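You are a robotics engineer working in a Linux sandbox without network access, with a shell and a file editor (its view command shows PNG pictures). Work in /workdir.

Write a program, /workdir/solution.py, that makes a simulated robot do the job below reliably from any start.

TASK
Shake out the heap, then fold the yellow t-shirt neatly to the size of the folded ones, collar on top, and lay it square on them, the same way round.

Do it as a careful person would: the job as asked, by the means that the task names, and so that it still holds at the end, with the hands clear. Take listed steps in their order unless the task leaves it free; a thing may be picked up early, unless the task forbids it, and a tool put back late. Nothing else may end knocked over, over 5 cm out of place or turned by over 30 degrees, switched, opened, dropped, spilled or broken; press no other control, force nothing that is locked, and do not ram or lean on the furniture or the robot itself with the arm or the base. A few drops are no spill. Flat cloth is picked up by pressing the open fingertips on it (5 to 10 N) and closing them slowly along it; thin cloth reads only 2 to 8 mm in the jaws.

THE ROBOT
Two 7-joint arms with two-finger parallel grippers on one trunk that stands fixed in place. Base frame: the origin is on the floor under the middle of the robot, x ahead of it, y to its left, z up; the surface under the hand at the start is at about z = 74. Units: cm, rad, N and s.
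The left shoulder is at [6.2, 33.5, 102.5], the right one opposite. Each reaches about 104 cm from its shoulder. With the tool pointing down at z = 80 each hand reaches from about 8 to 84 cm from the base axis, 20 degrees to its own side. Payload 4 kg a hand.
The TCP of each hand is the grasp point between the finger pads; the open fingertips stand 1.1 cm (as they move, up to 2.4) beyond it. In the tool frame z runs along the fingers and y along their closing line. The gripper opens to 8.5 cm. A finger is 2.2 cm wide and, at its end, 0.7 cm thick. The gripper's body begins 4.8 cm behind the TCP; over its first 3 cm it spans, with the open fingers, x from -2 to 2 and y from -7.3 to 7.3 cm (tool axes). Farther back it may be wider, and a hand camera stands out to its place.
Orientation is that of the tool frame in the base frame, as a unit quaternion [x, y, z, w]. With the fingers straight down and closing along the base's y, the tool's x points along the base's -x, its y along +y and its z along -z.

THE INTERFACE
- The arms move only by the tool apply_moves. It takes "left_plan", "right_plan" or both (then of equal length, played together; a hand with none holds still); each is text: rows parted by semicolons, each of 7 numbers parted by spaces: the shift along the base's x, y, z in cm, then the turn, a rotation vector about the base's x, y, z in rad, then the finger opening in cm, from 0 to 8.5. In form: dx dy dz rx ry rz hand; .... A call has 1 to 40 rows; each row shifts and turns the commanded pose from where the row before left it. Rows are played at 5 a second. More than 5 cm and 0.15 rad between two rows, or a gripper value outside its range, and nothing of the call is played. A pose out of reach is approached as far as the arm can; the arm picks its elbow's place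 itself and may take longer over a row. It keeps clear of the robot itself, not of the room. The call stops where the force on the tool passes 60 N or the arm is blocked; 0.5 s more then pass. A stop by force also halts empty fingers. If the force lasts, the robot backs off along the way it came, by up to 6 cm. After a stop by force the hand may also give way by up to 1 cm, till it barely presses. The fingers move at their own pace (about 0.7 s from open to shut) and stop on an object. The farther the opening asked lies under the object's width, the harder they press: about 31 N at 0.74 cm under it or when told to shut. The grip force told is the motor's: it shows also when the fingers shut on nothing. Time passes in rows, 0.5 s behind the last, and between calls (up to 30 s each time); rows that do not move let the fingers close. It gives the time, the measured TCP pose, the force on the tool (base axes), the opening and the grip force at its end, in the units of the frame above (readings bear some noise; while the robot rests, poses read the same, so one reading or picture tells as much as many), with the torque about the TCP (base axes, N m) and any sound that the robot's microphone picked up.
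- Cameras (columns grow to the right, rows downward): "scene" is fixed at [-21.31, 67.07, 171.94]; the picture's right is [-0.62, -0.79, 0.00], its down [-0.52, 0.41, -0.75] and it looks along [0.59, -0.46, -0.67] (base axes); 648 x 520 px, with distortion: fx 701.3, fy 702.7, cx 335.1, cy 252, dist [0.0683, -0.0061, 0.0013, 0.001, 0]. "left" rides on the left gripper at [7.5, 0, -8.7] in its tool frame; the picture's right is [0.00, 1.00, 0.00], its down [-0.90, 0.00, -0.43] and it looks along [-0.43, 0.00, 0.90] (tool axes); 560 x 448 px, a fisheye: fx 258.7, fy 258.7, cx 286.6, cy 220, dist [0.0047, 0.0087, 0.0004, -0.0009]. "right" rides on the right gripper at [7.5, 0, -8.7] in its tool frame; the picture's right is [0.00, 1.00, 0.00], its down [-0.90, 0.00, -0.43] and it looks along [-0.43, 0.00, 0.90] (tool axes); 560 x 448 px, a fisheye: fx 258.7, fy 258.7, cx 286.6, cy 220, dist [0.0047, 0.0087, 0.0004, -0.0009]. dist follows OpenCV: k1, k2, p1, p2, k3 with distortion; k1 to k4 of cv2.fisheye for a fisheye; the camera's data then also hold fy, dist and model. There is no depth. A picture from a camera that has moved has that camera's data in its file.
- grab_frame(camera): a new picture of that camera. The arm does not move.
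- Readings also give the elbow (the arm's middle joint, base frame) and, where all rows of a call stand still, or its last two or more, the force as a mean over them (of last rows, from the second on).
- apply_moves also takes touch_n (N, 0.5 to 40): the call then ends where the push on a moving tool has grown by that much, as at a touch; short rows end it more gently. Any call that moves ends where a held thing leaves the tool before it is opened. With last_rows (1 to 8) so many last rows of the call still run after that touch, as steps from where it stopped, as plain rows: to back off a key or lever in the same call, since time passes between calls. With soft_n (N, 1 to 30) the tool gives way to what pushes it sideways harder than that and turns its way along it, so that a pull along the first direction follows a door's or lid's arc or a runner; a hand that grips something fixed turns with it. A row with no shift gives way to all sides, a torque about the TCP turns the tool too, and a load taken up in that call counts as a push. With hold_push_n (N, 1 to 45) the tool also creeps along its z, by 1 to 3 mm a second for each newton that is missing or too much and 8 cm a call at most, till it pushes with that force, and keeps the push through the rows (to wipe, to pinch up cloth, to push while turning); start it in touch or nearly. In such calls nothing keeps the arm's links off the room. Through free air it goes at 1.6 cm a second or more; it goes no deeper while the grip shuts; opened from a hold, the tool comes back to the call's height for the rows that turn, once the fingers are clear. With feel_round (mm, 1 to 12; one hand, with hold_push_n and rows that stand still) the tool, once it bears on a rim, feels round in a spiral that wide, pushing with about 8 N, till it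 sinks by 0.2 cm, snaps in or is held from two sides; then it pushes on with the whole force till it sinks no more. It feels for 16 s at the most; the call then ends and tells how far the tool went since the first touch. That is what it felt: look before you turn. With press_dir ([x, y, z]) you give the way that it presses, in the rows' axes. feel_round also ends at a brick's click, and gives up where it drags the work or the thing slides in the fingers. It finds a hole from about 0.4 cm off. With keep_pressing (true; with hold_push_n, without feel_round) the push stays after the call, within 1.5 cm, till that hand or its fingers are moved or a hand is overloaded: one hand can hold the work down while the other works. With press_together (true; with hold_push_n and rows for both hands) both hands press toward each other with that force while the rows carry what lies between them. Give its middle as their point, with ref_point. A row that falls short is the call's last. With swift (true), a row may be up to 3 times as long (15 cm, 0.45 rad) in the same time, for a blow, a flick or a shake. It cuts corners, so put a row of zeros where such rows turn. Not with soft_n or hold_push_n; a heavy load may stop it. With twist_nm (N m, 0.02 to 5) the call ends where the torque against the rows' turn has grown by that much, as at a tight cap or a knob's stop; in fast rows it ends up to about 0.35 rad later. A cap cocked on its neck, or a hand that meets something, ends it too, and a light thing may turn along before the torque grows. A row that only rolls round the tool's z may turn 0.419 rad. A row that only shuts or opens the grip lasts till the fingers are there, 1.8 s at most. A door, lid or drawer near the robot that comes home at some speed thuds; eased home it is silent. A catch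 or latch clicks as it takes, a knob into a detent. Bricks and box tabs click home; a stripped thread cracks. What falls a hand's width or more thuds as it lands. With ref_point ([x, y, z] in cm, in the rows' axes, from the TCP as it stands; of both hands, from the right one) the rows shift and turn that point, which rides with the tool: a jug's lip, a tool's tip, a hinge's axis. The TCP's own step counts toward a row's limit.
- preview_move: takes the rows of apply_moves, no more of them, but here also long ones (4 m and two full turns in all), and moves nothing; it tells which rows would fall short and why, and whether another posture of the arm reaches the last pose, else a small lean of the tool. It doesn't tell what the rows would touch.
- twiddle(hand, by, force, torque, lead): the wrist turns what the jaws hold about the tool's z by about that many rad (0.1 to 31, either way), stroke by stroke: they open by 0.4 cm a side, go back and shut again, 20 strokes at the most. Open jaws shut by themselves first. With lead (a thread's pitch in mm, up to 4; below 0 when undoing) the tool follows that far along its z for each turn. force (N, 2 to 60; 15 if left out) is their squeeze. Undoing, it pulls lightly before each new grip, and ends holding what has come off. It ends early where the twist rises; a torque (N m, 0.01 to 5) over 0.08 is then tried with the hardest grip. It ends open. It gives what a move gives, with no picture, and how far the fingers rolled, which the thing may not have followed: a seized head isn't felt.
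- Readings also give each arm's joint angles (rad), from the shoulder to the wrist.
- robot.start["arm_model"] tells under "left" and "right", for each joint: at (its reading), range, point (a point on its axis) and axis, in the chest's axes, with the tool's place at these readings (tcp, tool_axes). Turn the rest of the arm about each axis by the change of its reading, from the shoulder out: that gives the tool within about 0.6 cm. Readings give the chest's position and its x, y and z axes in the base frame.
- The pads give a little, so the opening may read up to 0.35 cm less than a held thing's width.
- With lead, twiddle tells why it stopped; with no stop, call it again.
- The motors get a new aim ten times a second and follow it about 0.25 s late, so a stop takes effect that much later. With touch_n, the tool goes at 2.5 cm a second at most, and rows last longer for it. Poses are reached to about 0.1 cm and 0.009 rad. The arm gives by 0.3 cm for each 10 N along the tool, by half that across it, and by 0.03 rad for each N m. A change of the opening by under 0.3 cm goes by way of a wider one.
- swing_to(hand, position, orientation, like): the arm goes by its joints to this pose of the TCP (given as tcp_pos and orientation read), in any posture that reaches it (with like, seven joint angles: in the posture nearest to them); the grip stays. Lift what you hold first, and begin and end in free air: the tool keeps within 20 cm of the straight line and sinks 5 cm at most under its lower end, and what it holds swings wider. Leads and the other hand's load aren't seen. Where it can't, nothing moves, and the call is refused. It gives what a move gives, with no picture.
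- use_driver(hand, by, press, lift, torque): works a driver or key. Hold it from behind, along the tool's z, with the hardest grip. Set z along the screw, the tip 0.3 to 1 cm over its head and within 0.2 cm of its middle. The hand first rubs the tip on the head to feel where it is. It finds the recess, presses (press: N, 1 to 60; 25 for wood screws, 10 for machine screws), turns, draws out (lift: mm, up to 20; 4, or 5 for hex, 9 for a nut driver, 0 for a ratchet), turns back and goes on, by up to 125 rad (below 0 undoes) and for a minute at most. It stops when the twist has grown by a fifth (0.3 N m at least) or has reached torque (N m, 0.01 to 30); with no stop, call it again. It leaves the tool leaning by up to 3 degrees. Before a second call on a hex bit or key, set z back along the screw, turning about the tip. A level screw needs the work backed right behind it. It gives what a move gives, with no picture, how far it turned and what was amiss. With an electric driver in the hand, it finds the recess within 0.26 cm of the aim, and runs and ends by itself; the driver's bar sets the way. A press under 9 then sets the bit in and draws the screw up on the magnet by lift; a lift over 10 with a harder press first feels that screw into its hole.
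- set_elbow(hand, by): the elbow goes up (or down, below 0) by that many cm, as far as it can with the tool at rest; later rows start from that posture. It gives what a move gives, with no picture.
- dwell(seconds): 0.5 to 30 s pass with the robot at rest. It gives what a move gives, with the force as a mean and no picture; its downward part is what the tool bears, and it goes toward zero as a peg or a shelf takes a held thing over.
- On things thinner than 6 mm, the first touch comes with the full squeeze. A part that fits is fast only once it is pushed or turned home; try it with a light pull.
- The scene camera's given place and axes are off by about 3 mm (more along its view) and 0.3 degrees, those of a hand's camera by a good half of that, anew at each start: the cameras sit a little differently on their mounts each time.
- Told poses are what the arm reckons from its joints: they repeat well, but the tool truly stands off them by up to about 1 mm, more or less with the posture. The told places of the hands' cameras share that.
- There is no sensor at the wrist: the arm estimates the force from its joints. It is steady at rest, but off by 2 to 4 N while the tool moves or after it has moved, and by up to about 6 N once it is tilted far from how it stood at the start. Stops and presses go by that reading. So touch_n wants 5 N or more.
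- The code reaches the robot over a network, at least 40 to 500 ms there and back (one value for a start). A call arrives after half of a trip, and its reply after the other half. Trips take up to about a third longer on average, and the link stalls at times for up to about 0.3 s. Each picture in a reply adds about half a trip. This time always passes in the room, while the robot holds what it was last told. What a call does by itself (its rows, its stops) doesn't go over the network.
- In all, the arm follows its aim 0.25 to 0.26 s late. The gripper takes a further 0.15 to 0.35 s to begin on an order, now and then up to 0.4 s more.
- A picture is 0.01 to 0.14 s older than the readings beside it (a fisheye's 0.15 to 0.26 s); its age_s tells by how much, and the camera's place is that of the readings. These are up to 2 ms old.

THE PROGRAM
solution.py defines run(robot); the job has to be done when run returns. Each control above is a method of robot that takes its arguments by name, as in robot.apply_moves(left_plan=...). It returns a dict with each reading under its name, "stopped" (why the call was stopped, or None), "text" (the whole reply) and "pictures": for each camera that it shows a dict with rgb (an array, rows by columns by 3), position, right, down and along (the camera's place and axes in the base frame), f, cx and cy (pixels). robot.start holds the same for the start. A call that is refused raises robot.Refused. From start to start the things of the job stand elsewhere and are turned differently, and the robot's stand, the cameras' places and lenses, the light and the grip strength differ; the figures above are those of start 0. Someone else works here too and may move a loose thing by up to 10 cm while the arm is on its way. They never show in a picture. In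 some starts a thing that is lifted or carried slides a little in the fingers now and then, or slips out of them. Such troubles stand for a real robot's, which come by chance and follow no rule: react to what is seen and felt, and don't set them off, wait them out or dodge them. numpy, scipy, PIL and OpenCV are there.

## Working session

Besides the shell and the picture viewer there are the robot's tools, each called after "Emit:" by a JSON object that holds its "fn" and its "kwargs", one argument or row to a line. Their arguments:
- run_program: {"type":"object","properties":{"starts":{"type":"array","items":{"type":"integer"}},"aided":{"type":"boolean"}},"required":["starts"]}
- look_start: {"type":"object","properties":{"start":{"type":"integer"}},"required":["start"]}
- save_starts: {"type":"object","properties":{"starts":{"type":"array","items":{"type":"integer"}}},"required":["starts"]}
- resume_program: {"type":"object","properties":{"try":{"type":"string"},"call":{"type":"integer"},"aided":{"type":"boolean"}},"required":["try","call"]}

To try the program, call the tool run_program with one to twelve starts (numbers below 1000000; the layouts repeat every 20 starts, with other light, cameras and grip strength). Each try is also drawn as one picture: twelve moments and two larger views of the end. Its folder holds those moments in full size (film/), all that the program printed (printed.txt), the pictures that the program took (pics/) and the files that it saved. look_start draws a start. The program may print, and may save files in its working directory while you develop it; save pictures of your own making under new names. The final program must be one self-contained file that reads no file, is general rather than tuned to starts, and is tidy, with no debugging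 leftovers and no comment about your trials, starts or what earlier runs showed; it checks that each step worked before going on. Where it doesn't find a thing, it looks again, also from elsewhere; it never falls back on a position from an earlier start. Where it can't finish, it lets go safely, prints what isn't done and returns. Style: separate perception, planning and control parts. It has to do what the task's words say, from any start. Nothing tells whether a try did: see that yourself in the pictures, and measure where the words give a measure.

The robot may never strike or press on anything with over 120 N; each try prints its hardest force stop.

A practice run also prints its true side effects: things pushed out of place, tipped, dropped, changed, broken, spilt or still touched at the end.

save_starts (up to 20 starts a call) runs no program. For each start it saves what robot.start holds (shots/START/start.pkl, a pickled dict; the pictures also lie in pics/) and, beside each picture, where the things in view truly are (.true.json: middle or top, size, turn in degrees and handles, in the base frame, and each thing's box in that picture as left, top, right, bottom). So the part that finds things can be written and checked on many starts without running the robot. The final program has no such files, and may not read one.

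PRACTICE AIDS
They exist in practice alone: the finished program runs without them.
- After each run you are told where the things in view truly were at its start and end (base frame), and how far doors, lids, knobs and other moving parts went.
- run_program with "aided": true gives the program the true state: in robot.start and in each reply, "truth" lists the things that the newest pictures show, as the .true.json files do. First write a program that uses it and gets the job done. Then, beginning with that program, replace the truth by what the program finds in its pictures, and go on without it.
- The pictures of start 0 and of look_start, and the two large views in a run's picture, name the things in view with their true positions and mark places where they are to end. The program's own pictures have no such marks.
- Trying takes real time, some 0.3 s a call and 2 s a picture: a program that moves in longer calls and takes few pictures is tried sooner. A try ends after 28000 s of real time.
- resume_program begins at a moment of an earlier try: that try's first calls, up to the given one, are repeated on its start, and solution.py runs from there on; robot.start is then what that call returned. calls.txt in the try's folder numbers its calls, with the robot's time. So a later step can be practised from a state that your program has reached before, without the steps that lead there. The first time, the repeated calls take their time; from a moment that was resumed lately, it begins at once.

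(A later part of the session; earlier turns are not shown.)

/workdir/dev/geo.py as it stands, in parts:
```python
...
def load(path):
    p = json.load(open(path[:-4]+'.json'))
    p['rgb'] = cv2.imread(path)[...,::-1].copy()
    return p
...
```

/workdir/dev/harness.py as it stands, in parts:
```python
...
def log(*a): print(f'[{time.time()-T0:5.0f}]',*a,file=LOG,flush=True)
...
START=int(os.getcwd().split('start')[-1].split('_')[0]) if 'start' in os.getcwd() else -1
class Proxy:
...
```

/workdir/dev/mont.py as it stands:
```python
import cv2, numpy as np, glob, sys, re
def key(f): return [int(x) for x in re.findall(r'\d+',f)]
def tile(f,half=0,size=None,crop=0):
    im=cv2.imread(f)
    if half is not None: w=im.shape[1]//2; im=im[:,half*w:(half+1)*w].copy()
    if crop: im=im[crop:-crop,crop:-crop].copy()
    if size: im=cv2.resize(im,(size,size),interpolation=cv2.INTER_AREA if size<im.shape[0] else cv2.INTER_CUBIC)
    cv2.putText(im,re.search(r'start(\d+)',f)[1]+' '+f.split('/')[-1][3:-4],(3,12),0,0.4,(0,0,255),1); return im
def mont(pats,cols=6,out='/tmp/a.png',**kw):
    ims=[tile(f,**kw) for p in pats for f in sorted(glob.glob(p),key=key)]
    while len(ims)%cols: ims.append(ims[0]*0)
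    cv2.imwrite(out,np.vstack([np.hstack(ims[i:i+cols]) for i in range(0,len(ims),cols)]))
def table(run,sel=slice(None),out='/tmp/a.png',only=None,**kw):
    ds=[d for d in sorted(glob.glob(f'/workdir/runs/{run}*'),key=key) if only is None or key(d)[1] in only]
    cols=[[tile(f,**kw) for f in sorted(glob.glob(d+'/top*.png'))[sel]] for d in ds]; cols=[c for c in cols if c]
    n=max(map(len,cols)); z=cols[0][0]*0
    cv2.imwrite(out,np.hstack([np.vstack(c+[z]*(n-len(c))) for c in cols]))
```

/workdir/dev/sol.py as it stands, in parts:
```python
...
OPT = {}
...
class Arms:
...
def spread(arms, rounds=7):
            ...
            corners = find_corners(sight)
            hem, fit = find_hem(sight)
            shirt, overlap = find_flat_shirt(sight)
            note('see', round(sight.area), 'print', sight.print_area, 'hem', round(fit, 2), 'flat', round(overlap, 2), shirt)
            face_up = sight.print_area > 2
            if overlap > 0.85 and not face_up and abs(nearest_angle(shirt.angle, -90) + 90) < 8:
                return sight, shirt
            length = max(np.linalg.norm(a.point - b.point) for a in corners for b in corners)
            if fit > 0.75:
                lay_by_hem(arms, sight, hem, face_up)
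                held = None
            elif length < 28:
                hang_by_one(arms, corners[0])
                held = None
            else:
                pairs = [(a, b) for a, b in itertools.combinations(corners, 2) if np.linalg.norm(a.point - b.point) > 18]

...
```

```bash
cd /workdir; ls runs/005_start30 runs/005_start0; cat dev/core.py | head -150
```

```text
runs/005_start0:
calls.txt
film
film.png
log.txt
pics
printed.txt
solution.py
top00.png
top01flat.png
top02strip.png
top03bundle.png
top04end.png

runs/005_start30:
calls.txt
film
film.png
log.txt
pics
printed.txt
solution.py
top00.png
top01flat.png
top02strip.png
top03bundle.png
top04end.png
import math, time, os
from dataclasses import dataclass, replace
import cv2
import numpy as np
from scipy.spatial.transform import Rotation
from geo import project
LOG=open('log.txt','a'); T0=time.time()
def log(*a): print(f'[{time.time()-T0:5.0f}]',*a,file=LOG,flush=True)
HANDS=('left','right')
SHOULDER={'left':np.array([6.,33.]),'right':np.array([6.,-33.])}
TABLE=74.0
def unit(v): return np.asarray(v,float)/max(np.linalg.norm(v),1e-9)
def heading(deg): return np.array([math.cos(math.radians(deg)),math.sin(math.radians(deg))])
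def bearing(v): return math.degrees(math.atan2(v[1],v[0]))
def perp(v): return np.array([-v[1],v[0]])
def near_angle(a,ref,period=360): return a+period*round((ref-a)/period)
def reach_of(w): return math.sqrt(5.715**2-(w/2-0.5)**2)-3.21
TIP=reach_of(0)

# ---------------- perception
SC=5; XR=(21,86); YR=(-56,62)
def to_xy(r,c): return np.stack([XR[1]-(np.asarray(r)+.5)/SC,YR[1]-(np.asarray(c)+.5)/SC],-1)
def to_px(p): p=np.asarray(p); return np.stack([(YR[1]-p[...,1])*SC-.5,(XR[1]-p[...,0])*SC-.5],-1)
GRID=to_xy(*np.mgrid[:(XR[1]-XR[0])*SC,:(YR[1]-YR[0])*SC])
def top_view(pic,z):
    uv,ok=project(pic,np.dstack([GRID,np.full(GRID.shape[:2],z)])); uv[~ok]=-10
    return cv2.remap(pic['rgb'],uv.astype('f4'),None,cv2.INTER_LINEAR)
def disc(r): return cv2.getStructuringElement(cv2.MORPH_ELLIPSE,(2*r+1,2*r+1))
def biggest(m):
    cs,_=cv2.findContours(m.astype('u1'),cv2.RETR_EXTERNAL,cv2.CHAIN_APPROX_NONE)
    out=np.zeros(m.shape,'u1')
    if cs: cv2.drawContours(out,[max(cs,key=cv2.contourArea)],-1,1,-1)
    return out>0
def colours(view):
    f=cv2.GaussianBlur(view,(0,0),0.8).astype('f4')+4
    R,G,B=f[...,0],f[...,1],f[...,2]
    a,b=np.log(R/G),np.log(B/G)
    green=(G>70)&(a<-0.05)&(b<0.03)
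    a=a-np.median(a[green]); b=b-np.median(b[green])
    yellow=((a-b>0.4)&(b<-0.15)&(a>0.06))|((G>240)&(R>0.94*G)&(np.minimum(R,G)-B>25))
    red=(a>0.62)&(b>-0.3)
    return yellow&(R>35),red&(R>70)
def cloth_mask(view):
    y,r=colours(view)
    m=cv2.morphologyEx(y.astype('u1'),cv2.MORPH_OPEN,disc(1))
    m=m|(r&(cv2.dilate(m,disc(10))>0))
    return biggest(cv2.morphologyEx(m,cv2.MORPH_CLOSE,disc(2)))
def outline(m):
    c=max(cv2.findContours(m.astype('u1'),cv2.RETR_EXTERNAL,cv2.CHAIN_APPROX_NONE)[0],key=len)[:,0]
    return to_xy(c[:,1],c[:,0])
HALF=[(0,.9),(5,0),(11.7,4.7),(22,11),(18,16),(14.3,16),(14.3,39)]
SHAPE=np.array(HALF+[(-u,v) for u,v in HALF[:0:-1]])
@dataclass
class Frame:
    origin: np.ndarray
    angle: float          # bearing from collar to hem
    @property
    def v(s): return heading(s.angle)
    @property
    def u(s): return perp(s.v)
    def world(s,uv): uv=np.asarray(uv,float); return s.origin+uv[...,:1]*s.u+uv[...,1:]*s.v
    def local(s,p): d=np.asarray(p)-s.origin; return np.stack([d@s.u,d@s.v],-1)
def fit_shirt(mask):
    k=2; small=cv2.resize(mask.astype('f4'),None,fx=k/SC,fy=k/SC,interpolation=cv2.INTER_AREA); n=30*k
    small=cv2.copyMakeBorder(small,n,n,n,n,cv2.BORDER_CONSTANT); best=(-1,)
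    for ang in range(0,360,3):
        P=Frame(np.zeros(2),ang).world(SHAPE-[0,19]); K=np.zeros((2*n+1,2*n+1),'f4')
        cv2.fillPoly(K,[np.round((n-P[:,::-1]*k)*16).astype('i4')],1,shift=4)
        _,v,_,(c,r)=cv2.minMaxLoc(cv2.matchTemplate(small,K,cv2.TM_CCORR))
        iou=v/(K.sum()+small.sum()-v)
        if iou>best[0]: best=(iou,ang,np.array([XR[1]-(r+.5)/k,YR[1]-(c+.5)/k]))
    iou,ang,c=best; F=Frame(c-19*heading(ang),ang); O=outline(mask)
    for _ in range(3):
        L=F.local(O); lines=[]
        for sg in(1,-1):
            q=L[(abs(L[:,0]-sg*14.3)<2.5)&(L[:,1]>19)&(L[:,1]<34)]
            if len(q)>30: lines.append(np.polyfit(q[:,1],q[:,0]-sg*14.3,1))
        if not lines: break
        sl,off=np.mean(lines,0); top=L[abs(L[:,0]-off)<7,1]
        F=Frame(F.world([off,np.percentile(top[top<15],8) if (top<15).any() else 0]),F.angle+math.degrees(math.atan(sl)))
    return F,iou
def fit_box(mask,angle,span=12):
    """rectangle nearest to the outline; returns Frame at its centre and (width,length)"""
    O=outline(mask); best=None
    for a in np.arange(angle-span,angle+span+.1,.5):
        L=Frame(np.zeros(2),a).local(O); lo,hi=np.percentile(L,8,0),np.percentile(L,92,0)
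        for _ in range(3):
            d=np.abs(np.c_[L-lo,hi-L]); side=d.argmin(1)
            e=[np.median(L[side==i,i%2]) if (side==i).any() else (lo,hi)[i//2][i%2] for i in range(4)]
            lo,hi=np.array(e[:2]),np.array(e[2:])
        cost=np.minimum(d.min(1),1.0).mean()
        if best is None or cost<best[0]: best=(cost,a,lo,hi)
    _,a,lo,hi=best
    return Frame(Frame(np.zeros(2),a).world((lo+hi)/2),a),hi-lo

# ---------------- control
@dataclass
class Pose:
    tip: np.ndarray
    yaw: float
    lean: np.ndarray=(0.,0.)
    def __post_init__(s): s.tip=np.array(s.tip,float); s.lean=np.array(s.lean,float)
    def rotation(s):
        return Rotation.from_rotvec([s.lean[1],-s.lean[0],0],degrees=True)*Rotation.from_euler('yz',[180,s.yaw],degrees=True)
    def tcp(s): return s.tip-TIP*s.rotation().as_matrix()[:,2]
    def shifted(s,dx=0,dy=0,dz=0): return replace(s,tip=s.tip+[dx,dy,dz])
    def towards(s,o,f): return Pose(s.tip+f*(o.tip-s.tip),s.yaw+f*(o.yaw-s.yaw),s.lean+f*(o.lean-s.lean))
def easy_yaw(hand,point,closing,turn=0):
    return near_angle(bearing(closing)-90,bearing(point[:2]-SHOULDER[hand])-180-turn/2,180)
class Arms:
    def __init__(s,robot):
        s.robot=robot; s.reading=robot.start
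        s.grip={h:0. if s.reading[h+'_finger_force']>10 else min(8.5,s.reading[h+'_opening']) for h in HANDS}
        s.n=0
    def pose(s,h):
        r=Rotation.from_quat(s.reading[h+'_orientation']); z=r.as_matrix()[:,2]
        tip=np.array(s.reading[h+'_tcp_pos'])+TIP*z
        lean=unit(z[:2])*math.degrees(math.atan2(np.hypot(*z[:2]),-z[2]))
        yaw=-(Pose(tip,0,lean).rotation().inv()*r).as_rotvec(degrees=True)[2]
        roll=math.degrees(s.reading[h+'_joint angles'][6])*(-1 if h=='left' else 1)
        return Pose(tip,near_angle(yaw,bearing(tip[:2]-SHOULDER[h])-180+roll),lean)
    def play(s,rows,tag='',**kw):
        plans={h+'_plan':'; '.join(' '.join(f'{v:.4f}' for v in r) for r in rs) for h,rs in rows.items()}
        s.reading=l=s.robot.apply_moves(**plans,**kw)
        for h,rs in rows.items(): s.grip[h]=rs[-1][6]
        log(f"t={l['t']:.1f} {tag} n={len(rs)}",*[f"{h[0]}:{np.round(s.pose(h).tip,1).tolist()} F{l[h+'_force']} o{l[h+'_opening']} g{l[h+'_finger_force']}" for h in rows],l['stopped'] or '')
        extra=[x for x in l['text'].split('\n') if not x.startswith(('t:','left_','right_','chest','left joints','right joints'))]
        if extra and not l['stopped']: log('   TEXT',extra)
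    def follow(s,paths,step=4.8,swift=False,grip=None,tag='',**kw):
        paths={h:p if isinstance(p,list) else [p] for h,p in paths.items()}
        turn=0.3 if swift else 0.14
        chain={h:[s.pose(h)] for h in paths}
        for goals in zip(*paths.values()):
            n=1
            for h,g in zip(paths,goals):
                a=chain[h][-1]
                n=max(n,math.ceil(np.linalg.norm(g.tcp()-a.tcp())/step),math.ceil(math.radians(math.hypot(g.yaw-a.yaw,np.linalg.norm(g.lean-a.lean)))/turn))
            for h,g in zip(paths,goals):
                a=chain[h][-1]; chain[h]+=[a.towards(g,(i+1)/n) for i in range(n)]
        rows={h:[[*(b.tcp()-a.tcp()),*(b.rotation()*a.rotation().inv()).as_rotvec(),s.grip[h] if grip is None else grip] for a,b in zip(c,c[1:])] for h,c in chain.items()}
        if swift: kw['swift']=True
        N=len(rows[h])
        for i in range(0,N,40):
            s.play({h:r[i:i+40] for h,r in rows.items()},tag,**kw)
            if s.reading['stopped']: break
        miss=max(np.linalg.norm(s.pose(h).tip-p[-1].tip) for h,p in paths.items())
        if miss>1: log('   MISS',round(miss,1))
        return miss
    def travel(s,poses,grip=None,tag='travel'): return s.follow(poses,step=11,swift=True,grip=grip,tag=tag)
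    def picture(s,c):
```

```bash
cd /workdir/dev; python3 -c "
from mont import *
table('005',slice(1,5),size=150,crop=20)
"
```

```text
(no output)
```

View /tmp/a.png

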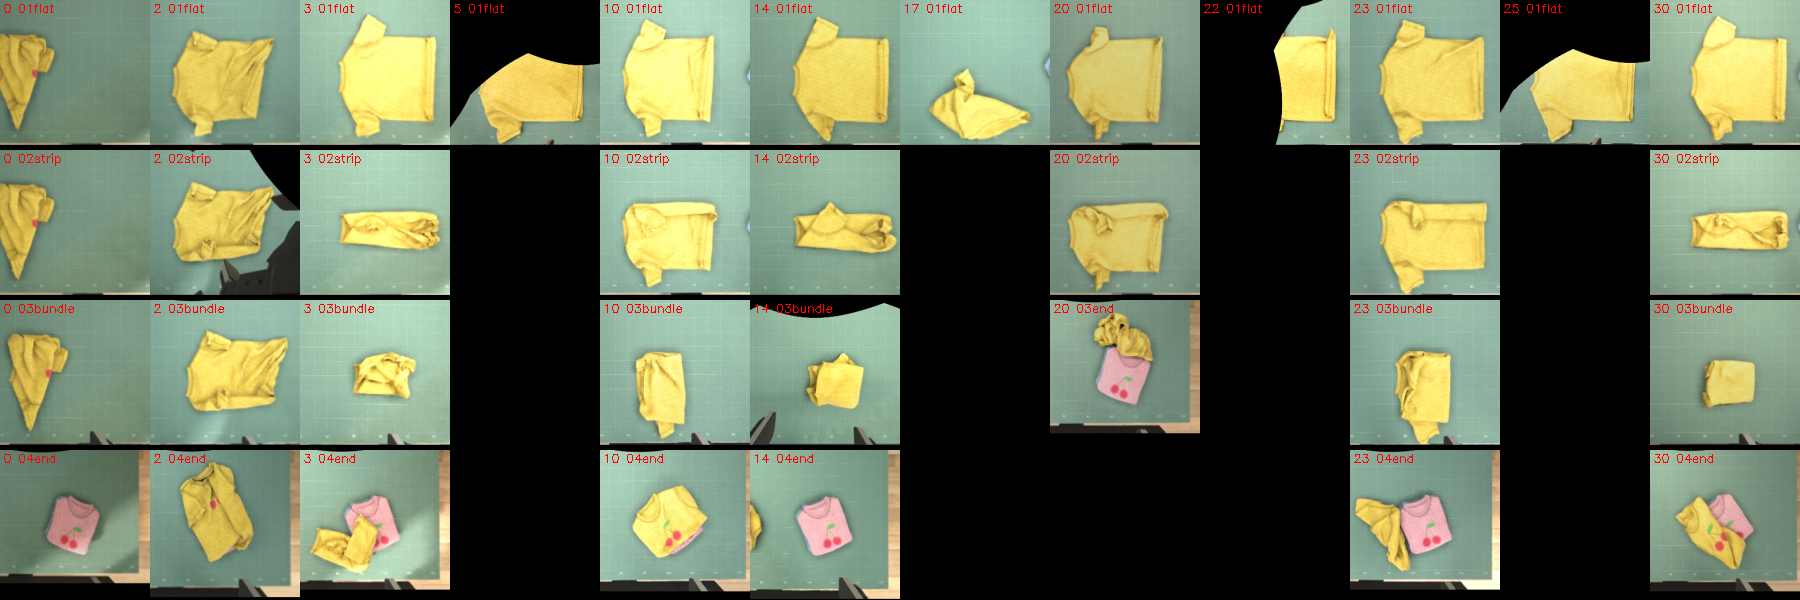

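```bash
cd /workdir; tail -12 runs/005_start30/log.txt | cut -c1-900; python3 - <<'E'
import json,glob
f=sorted(glob.glob('/workdir/shots/0/pics/*scene*.true.json'))[0]
for t in json.load(open(f)): print(t)
E
sed -i 's/if fit > 0.75:/if fit > 0.85 and sight.area > 650:/' dev/sol.py
cat > solution.py <<'E'
import sys
sys.path.insert(0,'/workdir/dev')
from harness import *
def run(robot):
    k=[0,1,2,4,6,7,8,9,12,13,16,19].index(START)
    sol.OPT.update(hem=k%2, bite=(2.2,1.6,2.2)[k%3])
    log('OPT',sol.OPT)
    arms=sol.Arms(Proxy(robot))
    sol.spread(arms,rounds=6)
E
```

```text
[  794]    truth {'centre': [43.2, 18.2, 75.9], 'corners': [[34.2, 27.8, 74.2], [37.1, 11.0, 75.8], [49.1, 10.2, 75.7], [48.1, 27.5, 74.5]], 'top_z': 79.0, 'own_corners': [[43.3, 26.2, 74.5], [36.4, 27.4, 74.2], [46.8, 20.9, 76.0], [42.5, 19.9, 74.9]], 'lies_open': 0.21, 'neck': [43.0, 26.9, 74.2]}
[  794] bundle Frame(origin=array([42.62032272, 19.06710183]), angle=np.float64(268.65737429476127)) [14.64285382 16.97736901]
[  796] t=120.2 above n=6 l:[49.1, 12.9, 87.1] F[-0.6, -0.2, 0.0] o3.51 g0.0 r:[35.9, 13.2, 87.2] F[0.4, -0.3, 0.4] o3.49 g0.1 
[  798] t=121.7 down n=4 l:[49.1, 12.9, 76.3] F[-0.2, -1.4, 1.0] o3.56 g0.8 r:[35.9, 13.2, 76.2] F[0.1, -1.0, 0.9] o3.49 g0.4 
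[  813] t=124.5 close n=10 l:[47.7, 12.5, 75.0] F[0.1, -2.1, 5.6] o0.41 g25.8 r:[37.3, 13.5, 75.2] F[-0.9, -1.5, 1.4] o0.0 g21.2 
[  829] t=127.6 lift n=12 l:[51.5, 5.6, 99.6] F[-1.9, -0.5, -2.3] o0.36 g25.9 r:[44.3, -1.7, 99.9] F[-0.7, 0.8, 0.3] o0.0 g21.4 
[  851] t=132.3 lay n=18 l:[36.2, -23.0, 79.6] F[0.6, 0.9, 2.6] o0.36 g25.8 r:[42.3, -31.2, 79.3] F[1.1, -1.8, 0.4] o0.0 g21.0 
[  860] t=133.7 open n=3 l:[36.1, -22.9, 79.5] F[0.2, -0.2, -0.7] o2.95 g0.1 r:[42.4, -31.2, 79.4] F[0.5, -1.6, -0.9] o3.0 g0.1 
[  871] t=135.6 up n=4 l:[34.9, -23.8, 90.5] F[0.0, -1.2, -1.7] o2.95 g0.0 r:[41.1, -32.2, 90.5] F[1.4, -0.8, 0.1] o3.0 g0.1 
[  877] t=138.1 look n=3 l:[44.9, -10.6, 108.0] F[-0.9, -1.1, -0.5] o8.53 g0.0 r:[44.9, -36.5, 107.9] F[0.8, 0.2, -0.3] o8.53 g0.0 
[  878]    truth {'centre': [40.4, -18.3, 78.6], 'corners': [[30.5, -26.4, 81.0], [34.8, -32.1, 75.8], [53.9, -14.3, 76.7], [46.2, -4.7, 75.1]], 'top_z': 83.2, 'own_corners': [[32.8, -30.7, 74.2], [44.8, -10.9, 76.0], [47.1, -5.5, 74.1], [46.8, -13.8, 79.4]], 'lies_open': 0.27, 'neck': [45.8, -9.3, 76.3]}
[  878]    truth {'centre': [40.4, -18.3, 78.6], 'corners': [[30.5, -26.4, 81.0], [34.8, -32.1, 75.8], [53.9, -14.3, 76.7], [46.2, -4.7, 75.1]], 'top_z': 83.2, 'own_corners': [[32.8, -30.7, 74.2], [44.8, -10.9, 76.0], [47.1, -5.5, 74.1], [46.8, -13.8, 79.4]], 'lies_open': 0.27, 'neck': [45.8, -9.3, 76.3]}
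time_s
things
```

Emit:
{"fn": "run_program", "kwargs": {
  "starts": [0,1,2,4,6,7,8,9,12,13,16,19],
  "aided": true
}}

```text
start 0: the program ran to its end; ended at 215 s after 86 calls; force stops 0; side effects: none; picture: runs/006_start0/film.png
truly, at the start (base frame, cm): yellow t-shirt middle [45.1, 14.6, 77.4], its own corners (two of the hem, then the upper outer ends) [[54.8, 17.8, 74.3], [45.6, 18.1, 74.1], [38.3, 21.8, 74.4], [48.6, 5.1, 74.1]], the middle of its top edge [35.7, 10.6, 75.1], 23% lying open; folded pink t-shirt middle [41.0, -26.6, 77.0], turned -110.0 degrees; folded blue t-shirt middle [41.3, -26.3, 75.0], turned -113.0 degrees
truly, at the end (base frame, cm): yellow t-shirt middle [34.2, 14.2, 75.4], its own corners (two of the hem, then the upper outer ends) [[29.3, 35.2, 74.7], [46.5, 24.0, 74.2], [37.7, 13.1, 77.7], [44.1, 13.4, 74.2]], the middle of its top edge [30.8, -4.5, 74.2], 41% lying open

start 1: the program ran to its end; ended at 190 s after 82 calls; force stops 0; side effects: none; picture: runs/006_start1/film.png
truly, at the start (base frame, cm): yellow t-shirt middle [45.8, 12.2, 77.1], its own corners (two of the hem, then the upper outer ends) [[39.9, 12.0, 74.2], [40.7, 16.9, 74.1], [44.8, 21.8, 74.1], [48.3, 9.9, 74.1]], the middle of its top edge [44.0, 16.3, 77.6], 20% lying open; folded pink t-shirt middle [42.8, -23.5, 77.0], turned -115.0 degrees; folded blue t-shirt middle [43.0, -23.3, 75.0], turned -118.0 degrees
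truly, at the end (base frame, cm): yellow t-shirt middle [35.8, 20.2, 74.7], its own corners (two of the hem, then the upper outer ends) [[34.6, -3.0, 76.5], [47.6, 8.9, 74.6], [42.5, 37.9, 74.8], [47.7, 19.7, 75.0]], the middle of its top edge [32.2, 36.8, 74.9], 55% lying open

start 2: the program ran to its end; ended at 180 s after 80 calls; force stops 0; side effects: none; picture: runs/006_start2/film.png
truly, at the start (base frame, cm): yellow t-shirt middle [45.2, 14.6, 77.4], its own corners (two of the hem, then the upper outer ends) [[54.8, 17.7, 74.3], [45.6, 18.1, 74.1], [38.3, 21.8, 74.4], [48.6, 5.1, 74.1]], the middle of its top edge [35.7, 10.6, 75.1], 23% lying open; folded pink t-shirt middle [45.8, -26.7, 77.0], turned -59.0 degrees; folded blue t-shirt middle [45.8, -26.0, 75.0], turned -62.0 degrees
truly, at the end (base frame, cm): yellow t-shirt middle [44.1, 9.5, 74.7], its own corners (two of the hem, then the upper outer ends) [[59.2, 0.3, 75.4], [32.3, 1.0, 75.6], [31.1, 15.3, 74.1], [62.3, 18.7, 74.9]], the middle of its top edge [42.8, 26.2, 74.2], 76% lying open

start 4: the program ran to its end; ended at 186 s after 85 calls; force stops 0; side effects: none; picture: runs/006_start4/film.png
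truly, at the start (base frame, cm): yellow t-shirt middle [44.2, 14.8, 77.1], its own corners (two of the hem, then the upper outer ends) [[50.1, 15.0, 74.2], [49.3, 10.1, 74.1], [45.1, 5.3, 74.1], [41.7, 17.1, 74.1]], the middle of its top edge [45.9, 10.8, 77.6], 20% lying open; folded pink t-shirt middle [45.8, -22.7, 77.0], turned -81.0 degrees; folded blue t-shirt middle [46.3, -21.8, 75.0], turned -84.0 degrees
truly, at the end (base frame, cm): yellow t-shirt middle [36.8, 14.3, 75.2], its own corners (two of the hem, then the upper outer ends) [[44.1, 11.6, 76.8], [32.8, -6.3, 75.4], [50.9, 6.8, 74.3], [30.1, 31.9, 75.7]], the middle of its top edge [41.6, 26.4, 74.3], 49% lying open

start 6: the program ran to its end; ended at 169 s after 82 calls; force stops 0; side effects: none; picture: runs/006_start6/film.png
truly, at the start (base frame, cm): yellow t-shirt middle [44.8, 12.4, 77.4], its own corners (two of the hem, then the upper outer ends) [[35.2, 9.3, 74.3], [44.4, 8.9, 74.1], [51.7, 5.2, 74.4], [41.4, 21.9, 74.1]], the middle of its top edge [54.3, 16.4, 75.1], 23% lying open; folded pink t-shirt middle [41.5, -28.7, 77.0], turned -116.0 degrees; folded blue t-shirt middle [41.7, -28.5, 75.0], turned -118.0 degrees
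truly, at the end (base frame, cm): yellow t-shirt middle [45.4, 17.3, 74.7], its own corners (two of the hem, then the upper outer ends) [[32.5, 0.9, 75.0], [57.8, 0.2, 74.8], [59.2, 21.1, 74.1], [32.2, 21.6, 74.1]], the middle of its top edge [45.4, 34.1, 74.2], 80% lying open

start 7: the program ran to its end; ended at 200 s after 85 calls; force stops 0; side effects: none; picture: runs/006_start7/film.png
truly, at the start (base frame, cm): yellow t-shirt middle [44.2, 14.8, 77.1], its own corners (two of the hem, then the upper outer ends) [[50.1, 15.0, 74.2], [49.3, 10.1, 74.1], [45.1, 5.3, 74.1], [41.7, 17.1, 74.1]], the middle of its top edge [45.9, 10.8, 77.6], 20% lying open; folded pink t-shirt middle [43.3, -29.5, 77.0], turned -69.0 degrees; folded blue t-shirt middle [43.6, -28.4, 75.0], turned -72.0 degrees
truly, at the end (base frame, cm): yellow t-shirt middle [34.9, 16.1, 75.1], its own corners (two of the hem, then the upper outer ends) [[32.3, -6.3, 75.7], [44.5, 14.5, 75.9], [34.0, 36.8, 75.1], [50.8, 8.7, 74.9]], the middle of its top edge [37.3, 28.4, 74.2], 45% lying open

start 8: the program ran to its end; ended at 214 s after 86 calls; force stops 0; side effects: none; picture: runs/006_start8/film.png
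truly, at the start (base frame, cm): yellow t-shirt middle [45.8, 12.2, 77.1], its own corners (two of the hem, then the upper outer ends) [[39.9, 12.0, 74.2], [40.7, 16.9, 74.1], [44.9, 21.7, 74.1], [48.3, 9.9, 74.1]], the middle of its top edge [44.0, 16.2, 77.6], 20% lying open; folded pink t-shirt middle [44.9, -29.0, 77.0], turned -93.0 degrees; folded blue t-shirt middle [45.4, -28.5, 75.0], turned -95.0 degrees
truly, at the end (base frame, cm): yellow t-shirt middle [36.9, 16.3, 75.0], its own corners (two of the hem, then the upper outer ends) [[48.0, 29.5, 74.6], [51.3, 4.0, 74.2], [34.4, -3.9, 75.0], [30.7, 36.0, 75.3]], the middle of its top edge [37.6, 18.6, 74.6], 55% lying open

start 9: the program ran to its end; ended at 168 s after 82 calls; force stops 0; side effects: none; picture: runs/006_start9/film.png
truly, at the start (base frame, cm): yellow t-shirt middle [44.2, 14.8, 77.1], its own corners (two of the hem, then the upper outer ends) [[50.1, 15.0, 74.2], [49.3, 10.1, 74.1], [45.1, 5.3, 74.1], [41.7, 17.1, 74.1]], the middle of its top edge [46.0, 10.8, 77.6], 20% lying open; folded pink t-shirt middle [46.0, -23.9, 77.0], turned -102.0 degrees; folded blue t-shirt middle [46.5, -23.5, 75.0], turned -104.0 degrees
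truly, at the end (base frame, cm): yellow t-shirt middle [44.1, 12.0, 75.7], its own corners (two of the hem, then the upper outer ends) [[46.4, -0.4, 74.1], [43.3, 14.5, 74.2], [39.0, 19.7, 74.4], [44.5, 5.7, 74.1]], the middle of its top edge [45.6, 21.5, 74.2], 32% lying open

start 12: the program ran to its end; ended at 172 s after 80 calls; force stops 0; side effects: none; picture: runs/006_start12/film.png
truly, at the start (base frame, cm): yellow t-shirt middle [44.8, 12.4, 77.4], its own corners (two of the hem, then the upper outer ends) [[35.2, 9.3, 74.3], [44.4, 8.9, 74.1], [51.7, 5.2, 74.4], [41.4, 22.0, 74.1]], the middle of its top edge [54.3, 16.5, 75.1], 23% lying open; folded pink t-shirt middle [44.1, -29.1, 77.0], turned -105.0 degrees; folded blue t-shirt middle [44.5, -28.7, 75.0], turned -108.0 degrees
truly, at the end (base frame, cm): yellow t-shirt middle [45.7, 9.5, 74.7], its own corners (two of the hem, then the upper outer ends) [[57.0, 0.4, 77.9], [32.4, -0.2, 76.5], [29.7, 15.8, 74.1], [59.7, 16.0, 74.1]], the middle of its top edge [46.0, 26.0, 74.2], 74% lying open

start 13: the program ran to its end; ended at 166 s after 78 calls; force stops 0; side effects: none; picture: runs/006_start13/film.png
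truly, at the start (base frame, cm): yellow t-shirt middle [45.8, 12.2, 77.1], its own corners (two of the hem, then the upper outer ends) [[39.9, 12.0, 74.2], [40.7, 16.9, 74.1], [44.8, 21.8, 74.1], [48.3, 9.9, 74.1]], the middle of its top edge [44.0, 16.3, 77.6], 20% lying open; folded pink t-shirt middle [39.6, -24.8, 77.0], turned -106.0 degrees; folded blue t-shirt middle [40.0, -24.5, 75.0], turned -108.0 degrees
truly, at the end (base frame, cm): yellow t-shirt middle [44.3, 11.3, 74.7], its own corners (two of the hem, then the upper outer ends) [[59.8, -3.0, 74.5], [34.3, -1.2, 75.4], [28.5, 16.3, 74.1], [61.4, 19.3, 74.5]], the middle of its top edge [42.6, 28.7, 74.2], 80% lying open

start 16: the program ran to its end; ended at 196 s after 84 calls; force stops 0; side effects: none; picture: runs/006_start16/film.png
truly, at the start (base frame, cm): yellow t-shirt middle [44.2, 14.8, 77.1], its own corners (two of the hem, then the upper outer ends) [[50.1, 15.0, 74.2], [49.3, 10.1, 74.1], [45.1, 5.3, 74.1], [41.7, 17.1, 74.1]], the middle of its top edge [46.0, 10.8, 77.6], 20% lying open; folded pink t-shirt middle [45.0, -28.8, 77.0], turned -107.0 degrees; folded blue t-shirt middle [45.3, -28.5, 75.0], turned -109.0 degrees
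truly, at the end (base frame, cm): yellow t-shirt middle [45.0, 17.7, 75.2], its own corners (two of the hem, then the upper outer ends) [[31.9, 23.9, 74.9], [31.5, 10.8, 74.6], [47.5, 14.0, 74.1], [55.5, 29.9, 74.4]], the middle of its top edge [59.9, 19.8, 74.7], 61% lying open

start 19: the program ran to its end; ended at 130 s after 56 calls; force stops 0; side effects: none; picture: runs/006_start19/film.png
truly, at the start (base frame, cm): yellow t-shirt middle [44.8, 12.4, 77.4], its own corners (two of the hem, then the upper outer ends) [[35.2, 9.3, 74.3], [44.4, 8.9, 74.1], [51.7, 5.2, 74.4], [41.4, 22.0, 74.1]], the middle of its top edge [54.3, 16.5, 75.1], 23% lying open; folded pink t-shirt middle [45.8, -28.0, 77.0], turned -75.0 degrees; folded blue t-shirt middle [46.2, -27.0, 75.0], turned -78.0 degrees
truly, at the end (base frame, cm): yellow t-shirt middle [45.1, 15.4, 74.5], its own corners (two of the hem, then the upper outer ends) [[57.6, -4.4, 74.6], [30.6, -4.2, 75.0], [30.5, 22.8, 74.1], [58.6, 24.7, 74.1]], the middle of its top edge [45.9, 32.9, 74.2], 90% lying open
```

```bash
cd /workdir/dev; python3 -c "
from mont import *
table('006',size=160,crop=10)
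"; cd ../runs; for s in 0 1 2 4 6 7 8 9 12 13 16 19; do echo "== $s"; grep -h '>>>' 006_start$s/log.txt | sed -e 's/Frame.*//' -e 's/^\[ *[0-9]*\] >>> //' | python3 -c "
import sys,re
print(' | '.join(re.sub(r'(\d\.\d\d)\d+',r'\1',l.strip()) for l in sys.stdin))"; done
```

```text
== 0
see 270 print 8.36 hem 0.53 flat 0.23 | see 512 print 13.88 hem 0.59 flat 0.44 | two 0.03 | span 45.84 | see 693 print 0.0 hem 0.71 flat 0.6 | two 0.73 | span 38.03 | see 521 print 0.0 hem 0.75 flat 0.45 | two 0.73 | span 26.26 | see 841 print 0.0 hem 0.73 flat 0.71 | two 0.46 | span 36.44 | see 679 print 0.0 hem 0.81 flat 0.59 | two 0.10 | span 41.97
== 1
see 228 print 0.0 hem 0.52 flat 0.2 | see 327 print 0.0 hem 0.68 flat 0.28 | two 0.00 | span 33.87 | see 627 print 0.0 hem 0.72 flat 0.54 | two 1.52 | span 43.38 | see 699 print 0.0 hem 0.89 flat 0.6 | hem 0.38 93.80 0 | see 1041 print 13.16 hem 0.92 flat 0.85 | hem 3.90 177.86 0 | see 921 print 0.0 hem 0.67 flat 0.78 | two 0.01 | span 44.65
== 2
see 263 print 7.64 hem 0.51 flat 0.23 | see 542 print 12.88 hem 0.62 flat 0.47 | two 0.02 | span 44.47 | see 673 print 0.0 hem 0.75 flat 0.57 | two 0.00 | span 43.10 | see 750 print 0.0 hem 1.0 flat 0.47 | hem 1.29 94.50 0 | see 1009 print 15.68 hem 1.0 flat 0.84 | hem 2.71 178.41 0 | see 915 print 0.0 hem 0.98 flat 0.78 | hem 0.56 176.66 180
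== 4
see 228 print 0.0 hem 0.52 flat 0.2 | see 368 print 0.0 hem 0.75 flat 0.32 | two 0.01 | span 42.08 | setback the cloth is not in the fingers | see 186 print 0.0 hem 0.47 flat 0.16 | see 373 print 0.0 hem 0.7 flat 0.32 | two 1.34e-06 | span 33.00 | see 568 print 0.0 hem 0.79 flat 0.49 | two 0.32 | span 35.07 | see 592 print 0.0 hem 0.62 flat 0.51 | two 1.20 | span 41.26
== 6
see 269 print 6.4 hem 0.54 flat 0.23 | setback the arms stopped 62 cm short: None | see 242 print 0.0 hem 0.41 flat 0.21 | setback the cloth is not in the fingers | see 254 print 0.0 hem 0.41 flat 0.22 | see 359 print 0.0 hem 0.51 flat 0.31 | two 0.00 | span 31.95 | see 513 print 0.0 hem 0.72 flat 0.44 | two 0.03 | span 43.77 | see 783 print 0.0 hem 0.96 flat 0.49 | hem 1.17 87.83 0 | setback the arms stopped 8 cm short: None
== 7
see 239 print 0.0 hem 0.52 flat 0.21 | see 349 print 0.0 hem 0.55 flat 0.3 | see 514 print 0.0 hem 0.62 flat 0.44 | two 0.15 | span 41.63 | see 669 print 0.0 hem 0.63 flat 0.58 | two 0.46 | span 45.99 | see 723 print 0.0 hem 0.66 flat 0.61 | two 0.61 | span 45.34 | see 681 print 0.0 hem 0.83 flat 0.58 | two 0.64 | span 45.97
== 8
see 229 print 0.0 hem 0.52 flat 0.2 | see 320 print 0.0 hem 0.67 flat 0.28 | two 0.00 | span 36.37 | see 546 print 0.0 hem 0.63 flat 0.48 | two 0.30 | span 41.90 | see 692 print 2.96 hem 0.63 flat 0.59 | two 0.82 | span 41.43 | see 708 print 0.0 hem 0.79 flat 0.61 | two 0.91 | span 45.93 | see 607 print 0.0 hem 0.66 flat 0.52 | two 0.52 | span 43.11
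== 9
see 234 print 0.0 hem 0.53 flat 0.2 | see 349 print 0.0 hem 0.62 flat 0.3 | two 0.10 | span 42.52 | see 761 print 0.0 hem 0.8 flat 0.52 | two 1.07 | span 42.02 | see 692 print 0.0 hem 0.54 flat 0.59 | two 0.63 | span 45.25 | see 711 print 0.0 hem 0.85 flat 0.45 | two 0.65 | setback the cloth is not in the fingers | see 217 print 0.0 hem 0.47 flat 0.19
== 12
see 264 print 6.44 hem 0.53 flat 0.23 | see 385 print 0.0 hem 0.67 flat 0.33 | two 0.00 | span 38.19 | see 522 print 0.0 hem 0.79 flat 0.46 | two 0.63 | span 27.71 | see 907 print 0.0 hem 0.9 flat 0.77 | hem 0.93 90.00 180 | see 903 print 0.0 hem 0.87 flat 0.76 | hem 0.65 178.15 180 | see 925 print 0.0 hem 0.88 flat 0.78 | hem 0.68 180.0 180
== 13
see 231 print 0.0 hem 0.51 flat 0.2 | see 430 print 0.0 hem 0.65 flat 0.37 | two 0.00 | span 43.29 | see 718 print 0.0 hem 0.98 flat 0.44 | hem 0.40 97.32 0 | see 1004 print 15.44 hem 1.0 flat 0.84 | hem 4.41 182.27 0 | see 918 print 0.0 hem 0.99 flat 0.79 | hem 0.77 180.59 180 | see 1004 print 0.0 hem 0.98 flat 0.85 | hem 0.83 180.59 180
== 16
see 227 print 0.0 hem 0.53 flat 0.2 | see 413 print 0.0 hem 0.73 flat 0.36 | two 0.05 | span 38.10 | see 812 print 0.0 hem 0.92 flat 0.52 | hem 1.21 96.69 0 | see 1008 print 0.0 hem 0.83 flat 0.85 | two 0.00 | span 42.53 | see 630 print 0.0 hem 0.67 flat 0.55 | two 1.05 | span 35.24 | see 543 print 0.0 hem 0.82 flat 0.47 | two 0.82 | span 25.58
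== 19
see 265 print 6.4 hem 0.53 flat 0.23 | see 596 print 15.84 hem 0.61 flat 0.51 | two 0.16 | span 44.46 | see 868 print 12.2 hem 0.64 flat 0.66 | two 0.71 | span 43.51 | see 698 print 0.0 hem 0.96 flat 0.59 | hem 0.32 90.0 0 | see 1109 print 0.0 hem 1.0 flat 0.92
```

View /tmp/a.png

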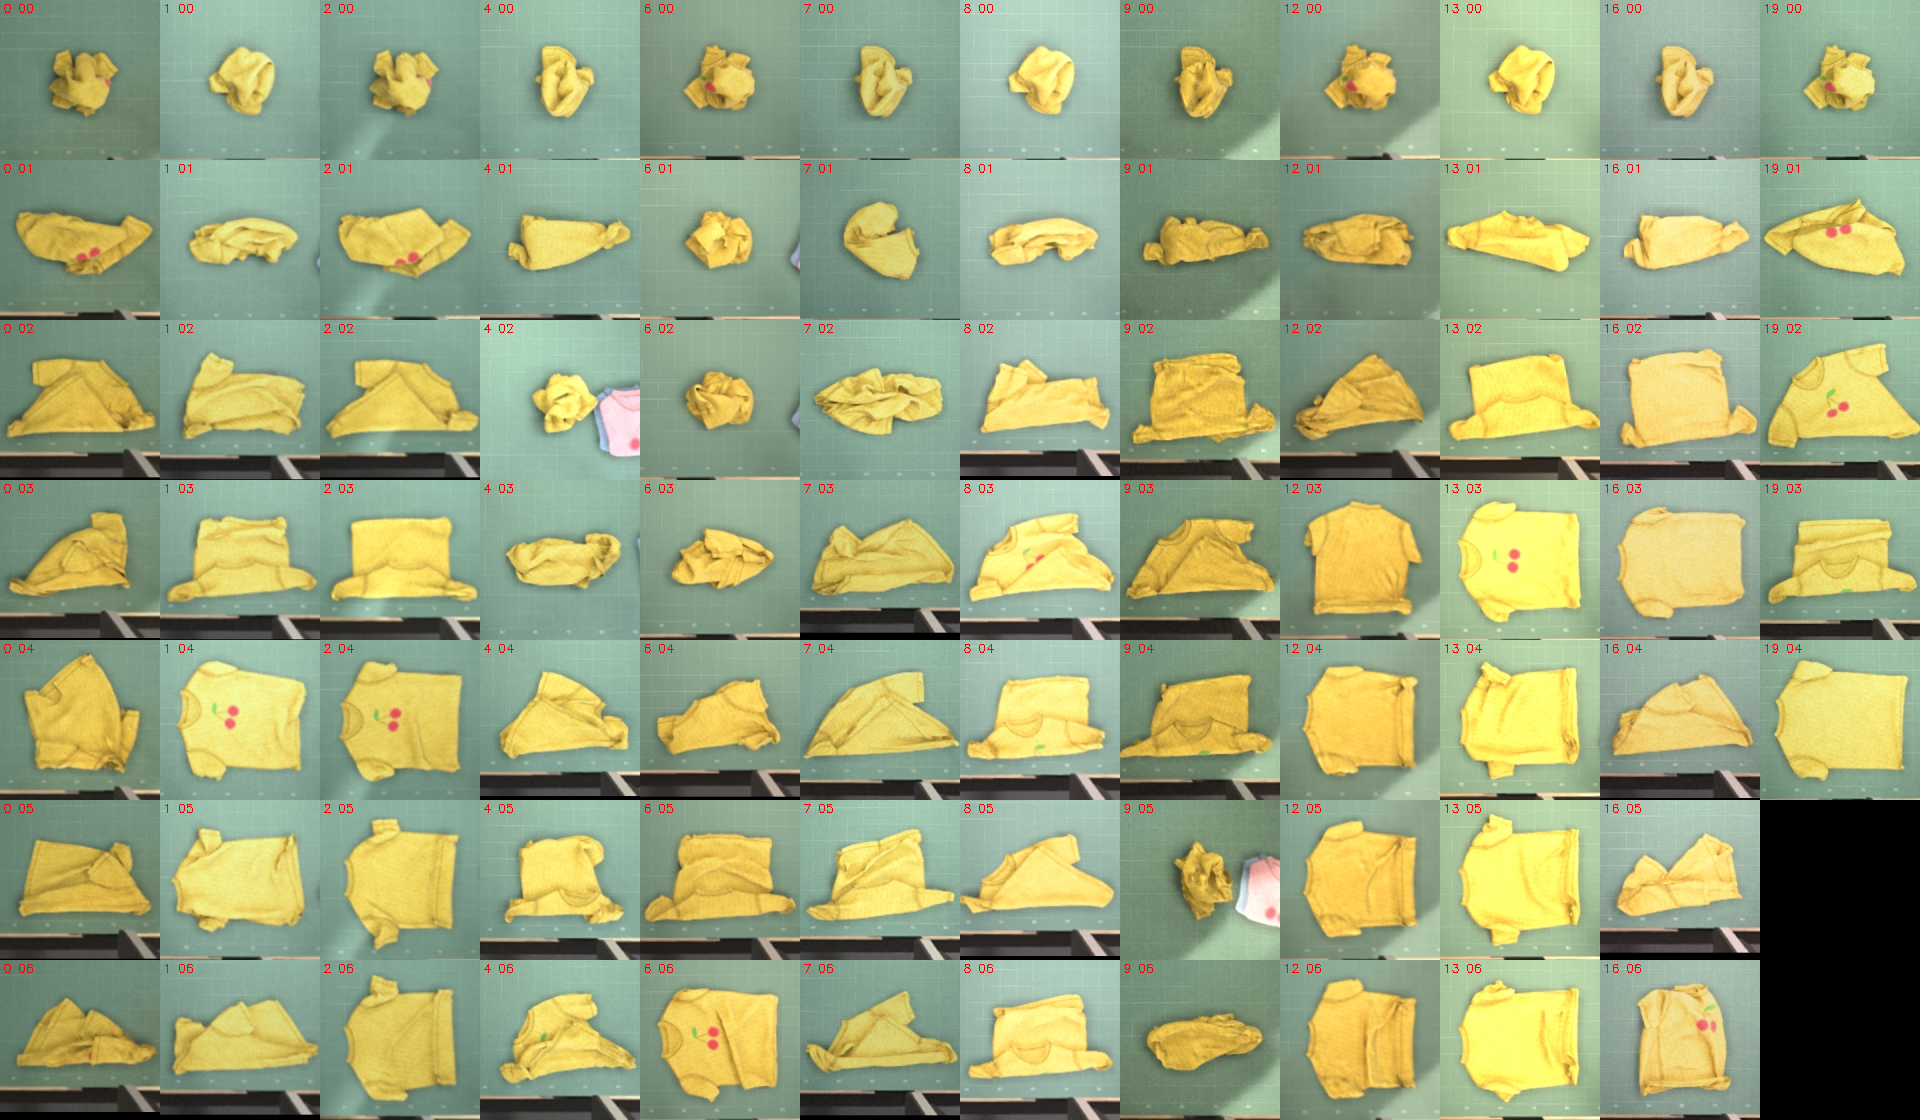

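```bash
cd /workdir/runs; grep -h -B1 TEXT 006_start*/log.txt | cut -c1-330 | head -40; grep -h STOP 006_start*/log.txt | sed 's/.*#/#/' | awk '{print $3}' | sort | uniq -c; sed -n '/hem 0.32/,$p' 006_start19/log.txt | cut -c8-260
```

```text
[  343] #27 t=62.8 let_go/recover/spread l:[ 46.2  36.7 125.8] y-225 ln[4 0] F[ 1  1 -2] o4.99 g0 e[ 17  37 143] r:[49.7 -2.7 87.8] y-189 ln[9 6] F[-1  0 -1] o4.99 g0 e[ 20 -15 138] 
[  343]    TEXT ['left hand out of reach, approached as far as the arm can: row 3 (row 3: joint 6 at its end (1 is at the shoulder); short by 1.0 cm and 0.0 rad)']
--
[   79] #11 t=22.9 hang_by_one/spread l:[ 45.3   4.  124.7] y-184 ln[ 14 -10] F[0 0 0] o0.21 g44 e[ 25  33 140] 
[   79]    TEXT ['left hand out of reach, approached as far as the arm can: row 3 (row 3: joint 1 at its end (1 is at the shoulder); short by 1.8 cm and 0.0 rad)']
--
[  195] #25 t=50.8 let_go/recover/spread l:[ 44.   15.1 133.8] y-178 ln[16 -8] F[0 1 0] o4.97 g0 e[ 17  32 143] r:[ 40.  -39.9 119.7] y-180 ln[0 0] F[ 0 -1 -1] o5.04 g0 e[ 11 -31 144] 
[  195]    TEXT ['left hand out of reach, approached as far as the arm can: row 3 (row 3: joint 1, 6 at its end (1 is at the shoulder); short by 2.0 cm and 0.0 rad)']
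--
[  758] #76 t=162.5 lay_by_hem/spread l:[57.3  3.3 80.4] y-271 ln[-3 -5] F[1 0 1] o0.21 g44 e[ 47  35 113] r:[32.8  2.1 78.9] y-271 ln[1 9] F[ 0  0 -1] o0.23 g14 e[ 11  -7 135] 
[  758]    TEXT ['left hand out of reach, approached as far as the arm can: row 12 (row 12: joint 1 at its end (1 is at the shoulder); short by 1.9 cm and 0.0 rad)']
--
[  770] #79 t=166.3 let_go/recover/spread l:[57.3  3.4 82.2] y-271 ln[-3 -5] F[0 0 0] o5.04 g0 e[ 46  35 115] r:[32.8  2.  83.4] y-271 ln[1 9] F[ 0  0 -1] o4.99 g0 e[ 10 -10 137] 
[  770]    TEXT ['left hand out of reach, approached as far as the arm can: row 2 (row 2: joint 1 at its end (1 is at the shoulder); short by 2.3 cm and 0.0 rad)']
--
[  731] #66 t=137.3 let_go/recover/spread l:[ 46.2  37.5 125.9] y-176 ln[4 0] F[1 1 0] o5.04 g0 e[ 17  33 143] r:[49.9 -3.7 87.7] y-166 ln[9 5] F[ 3  0 -1] o5.0 g0 e[ 22 -18 139] 
[  731]    TEXT ['left hand out of reach, approached as far as the arm can: row 3 (row 3: joint 6 at its end (1 is at the shoulder); short by 0.9 cm and 0.0 rad)']
     33 hang_by_two/spread
 >>> hem 0.3228074559477668 90.0 0
 #45 t=107.4 pinch/lay_by_hem l:[50.  28.5 87.1] y-90 ln[0 0] F[-2 -1 -3] o3.01 g0 e[ 25  24 139] r:[50.   4.3 87.1] y-90 ln[0 0] F[ 0 -1 -1] o3.01 g0 e[ 34 -20 132] 
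 #46 t=109.1 pinch/lay_by_hem l:[50.  28.4 74.6] y-90 ln[0 0] F[ 0  0 -2] o3.01 g0 e[ 33  23 133] r:[50.   4.5 74.7] y-90 ln[0 0] F[-1 -1  0] o3.01 g1 e[ 37 -17 127] 
 #47 t=110.7 pinch/lay_by_hem/spread l:[50.1 28.4 74.1] y-90 ln[0 0] F[-3  0  9] o3.08 g2 e[ 33  23 133] r:[50.   4.5 74.3] y-90 ln[0 0] F[-1 -1  6] o3.01 g1 e[ 37 -17 126] 
 #48 t=112.3 pinch/lay_by_hem/spread l:[49.2 28.4 74.1] y-90 ln[0 0] F[ 0  0 10] o0.23 g44 e[ 32  23 134] r:[49.3  4.6 74.3] y-90 ln[0 0] F[1 0 6] o0.29 g14 e[ 37 -17 127] 
 #49 t=117.4 lay_by_hem/spread l:[ 56.8  33.  117.5] y-180 ln[ 13 -10] F[-1 -2  0] o0.23 g44 e[ 19  33 142] r:[ 32.8  32.9 117.6] y-180 ln[ 2 36] F[ 0 -2 -2] o0.23 g13 e[ 20 -15 138] 
 #50 t=119.0 shake/lay_by_hem/spread l:[ 56.8  33.  117.6] y-180 ln[ 13 -10] F[-1 -2 -2] o0.23 g44 e[ 19  33 142] r:[ 32.9  32.9 117.6] y-180 ln[ 2 36] F[-1  0 -1] o0.23 g13 e[ 20 -15 138] 
 #51 t=123.0 lay_by_hem/spread l:[56.9 -3.  75. ] y-180 ln[-4 -5] F[-2  0 -2] o0.23 g44 e[ 35  11 124] r:[33. -3. 75.] y-180 ln[5 5] F[ 0  0 -1] o0.23 g12 e[ 24 -17 137] 
 #52 t=124.5 let_go/lay_by_hem/spread l:[57.  -3.  75.2] y-180 ln[-4 -4] F[-3  0  0] o3.04 g0 e[ 35  11 124] r:[33.  -3.  75.2] y-180 ln[5 5] F[ 1  0 -3] o3.04 g0 e[ 24 -17 137] 
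 #53 t=126.1 let_go/lay_by_hem/spread l:[56.9 -4.4 86.2] y-180 ln[-4 -4] F[ 0  0 -3] o3.04 g0 e[ 32  12 128] r:[33.1 -4.5 86.2] y-180 ln[5 5] F[ 0  1 -3] o3.04 g0 e[ 18 -25 142] 
 #54 t=129.1 look/spread l:[ 48.1  29.9 117.9] y-180 ln[ 3 -1] F[ 0  1 -2] o8.51 g0 e[ 16  30 143] r:[ 48.    2.1 117.9] y-180 ln[9 7] F[ 0  1 -2] o8.51 g0 e[ 22 -23 140] 
    truth {'centre': [45.1, 15.4, 74.5], 'corners': [[30.6, -4.2, 75.0], [58.1, -4.6, 75.4], [62.3, 27.0, 75.0], [28.9, 27.6, 75.0]], 'top_z': 77.2, 'own_corners': [[57.6, -4.4, 74.6], [30.6, -4.2, 75.0], [30.5, 22.8, 74.1], [58.6, 24.7, 74.1]], 'lies_o
 sight 4
 >>> see 1109 print 0.0 hem 1.0 flat 0.92 Frame(origin=array([46.2, 34.4]), angle=267.00361638381906)
```

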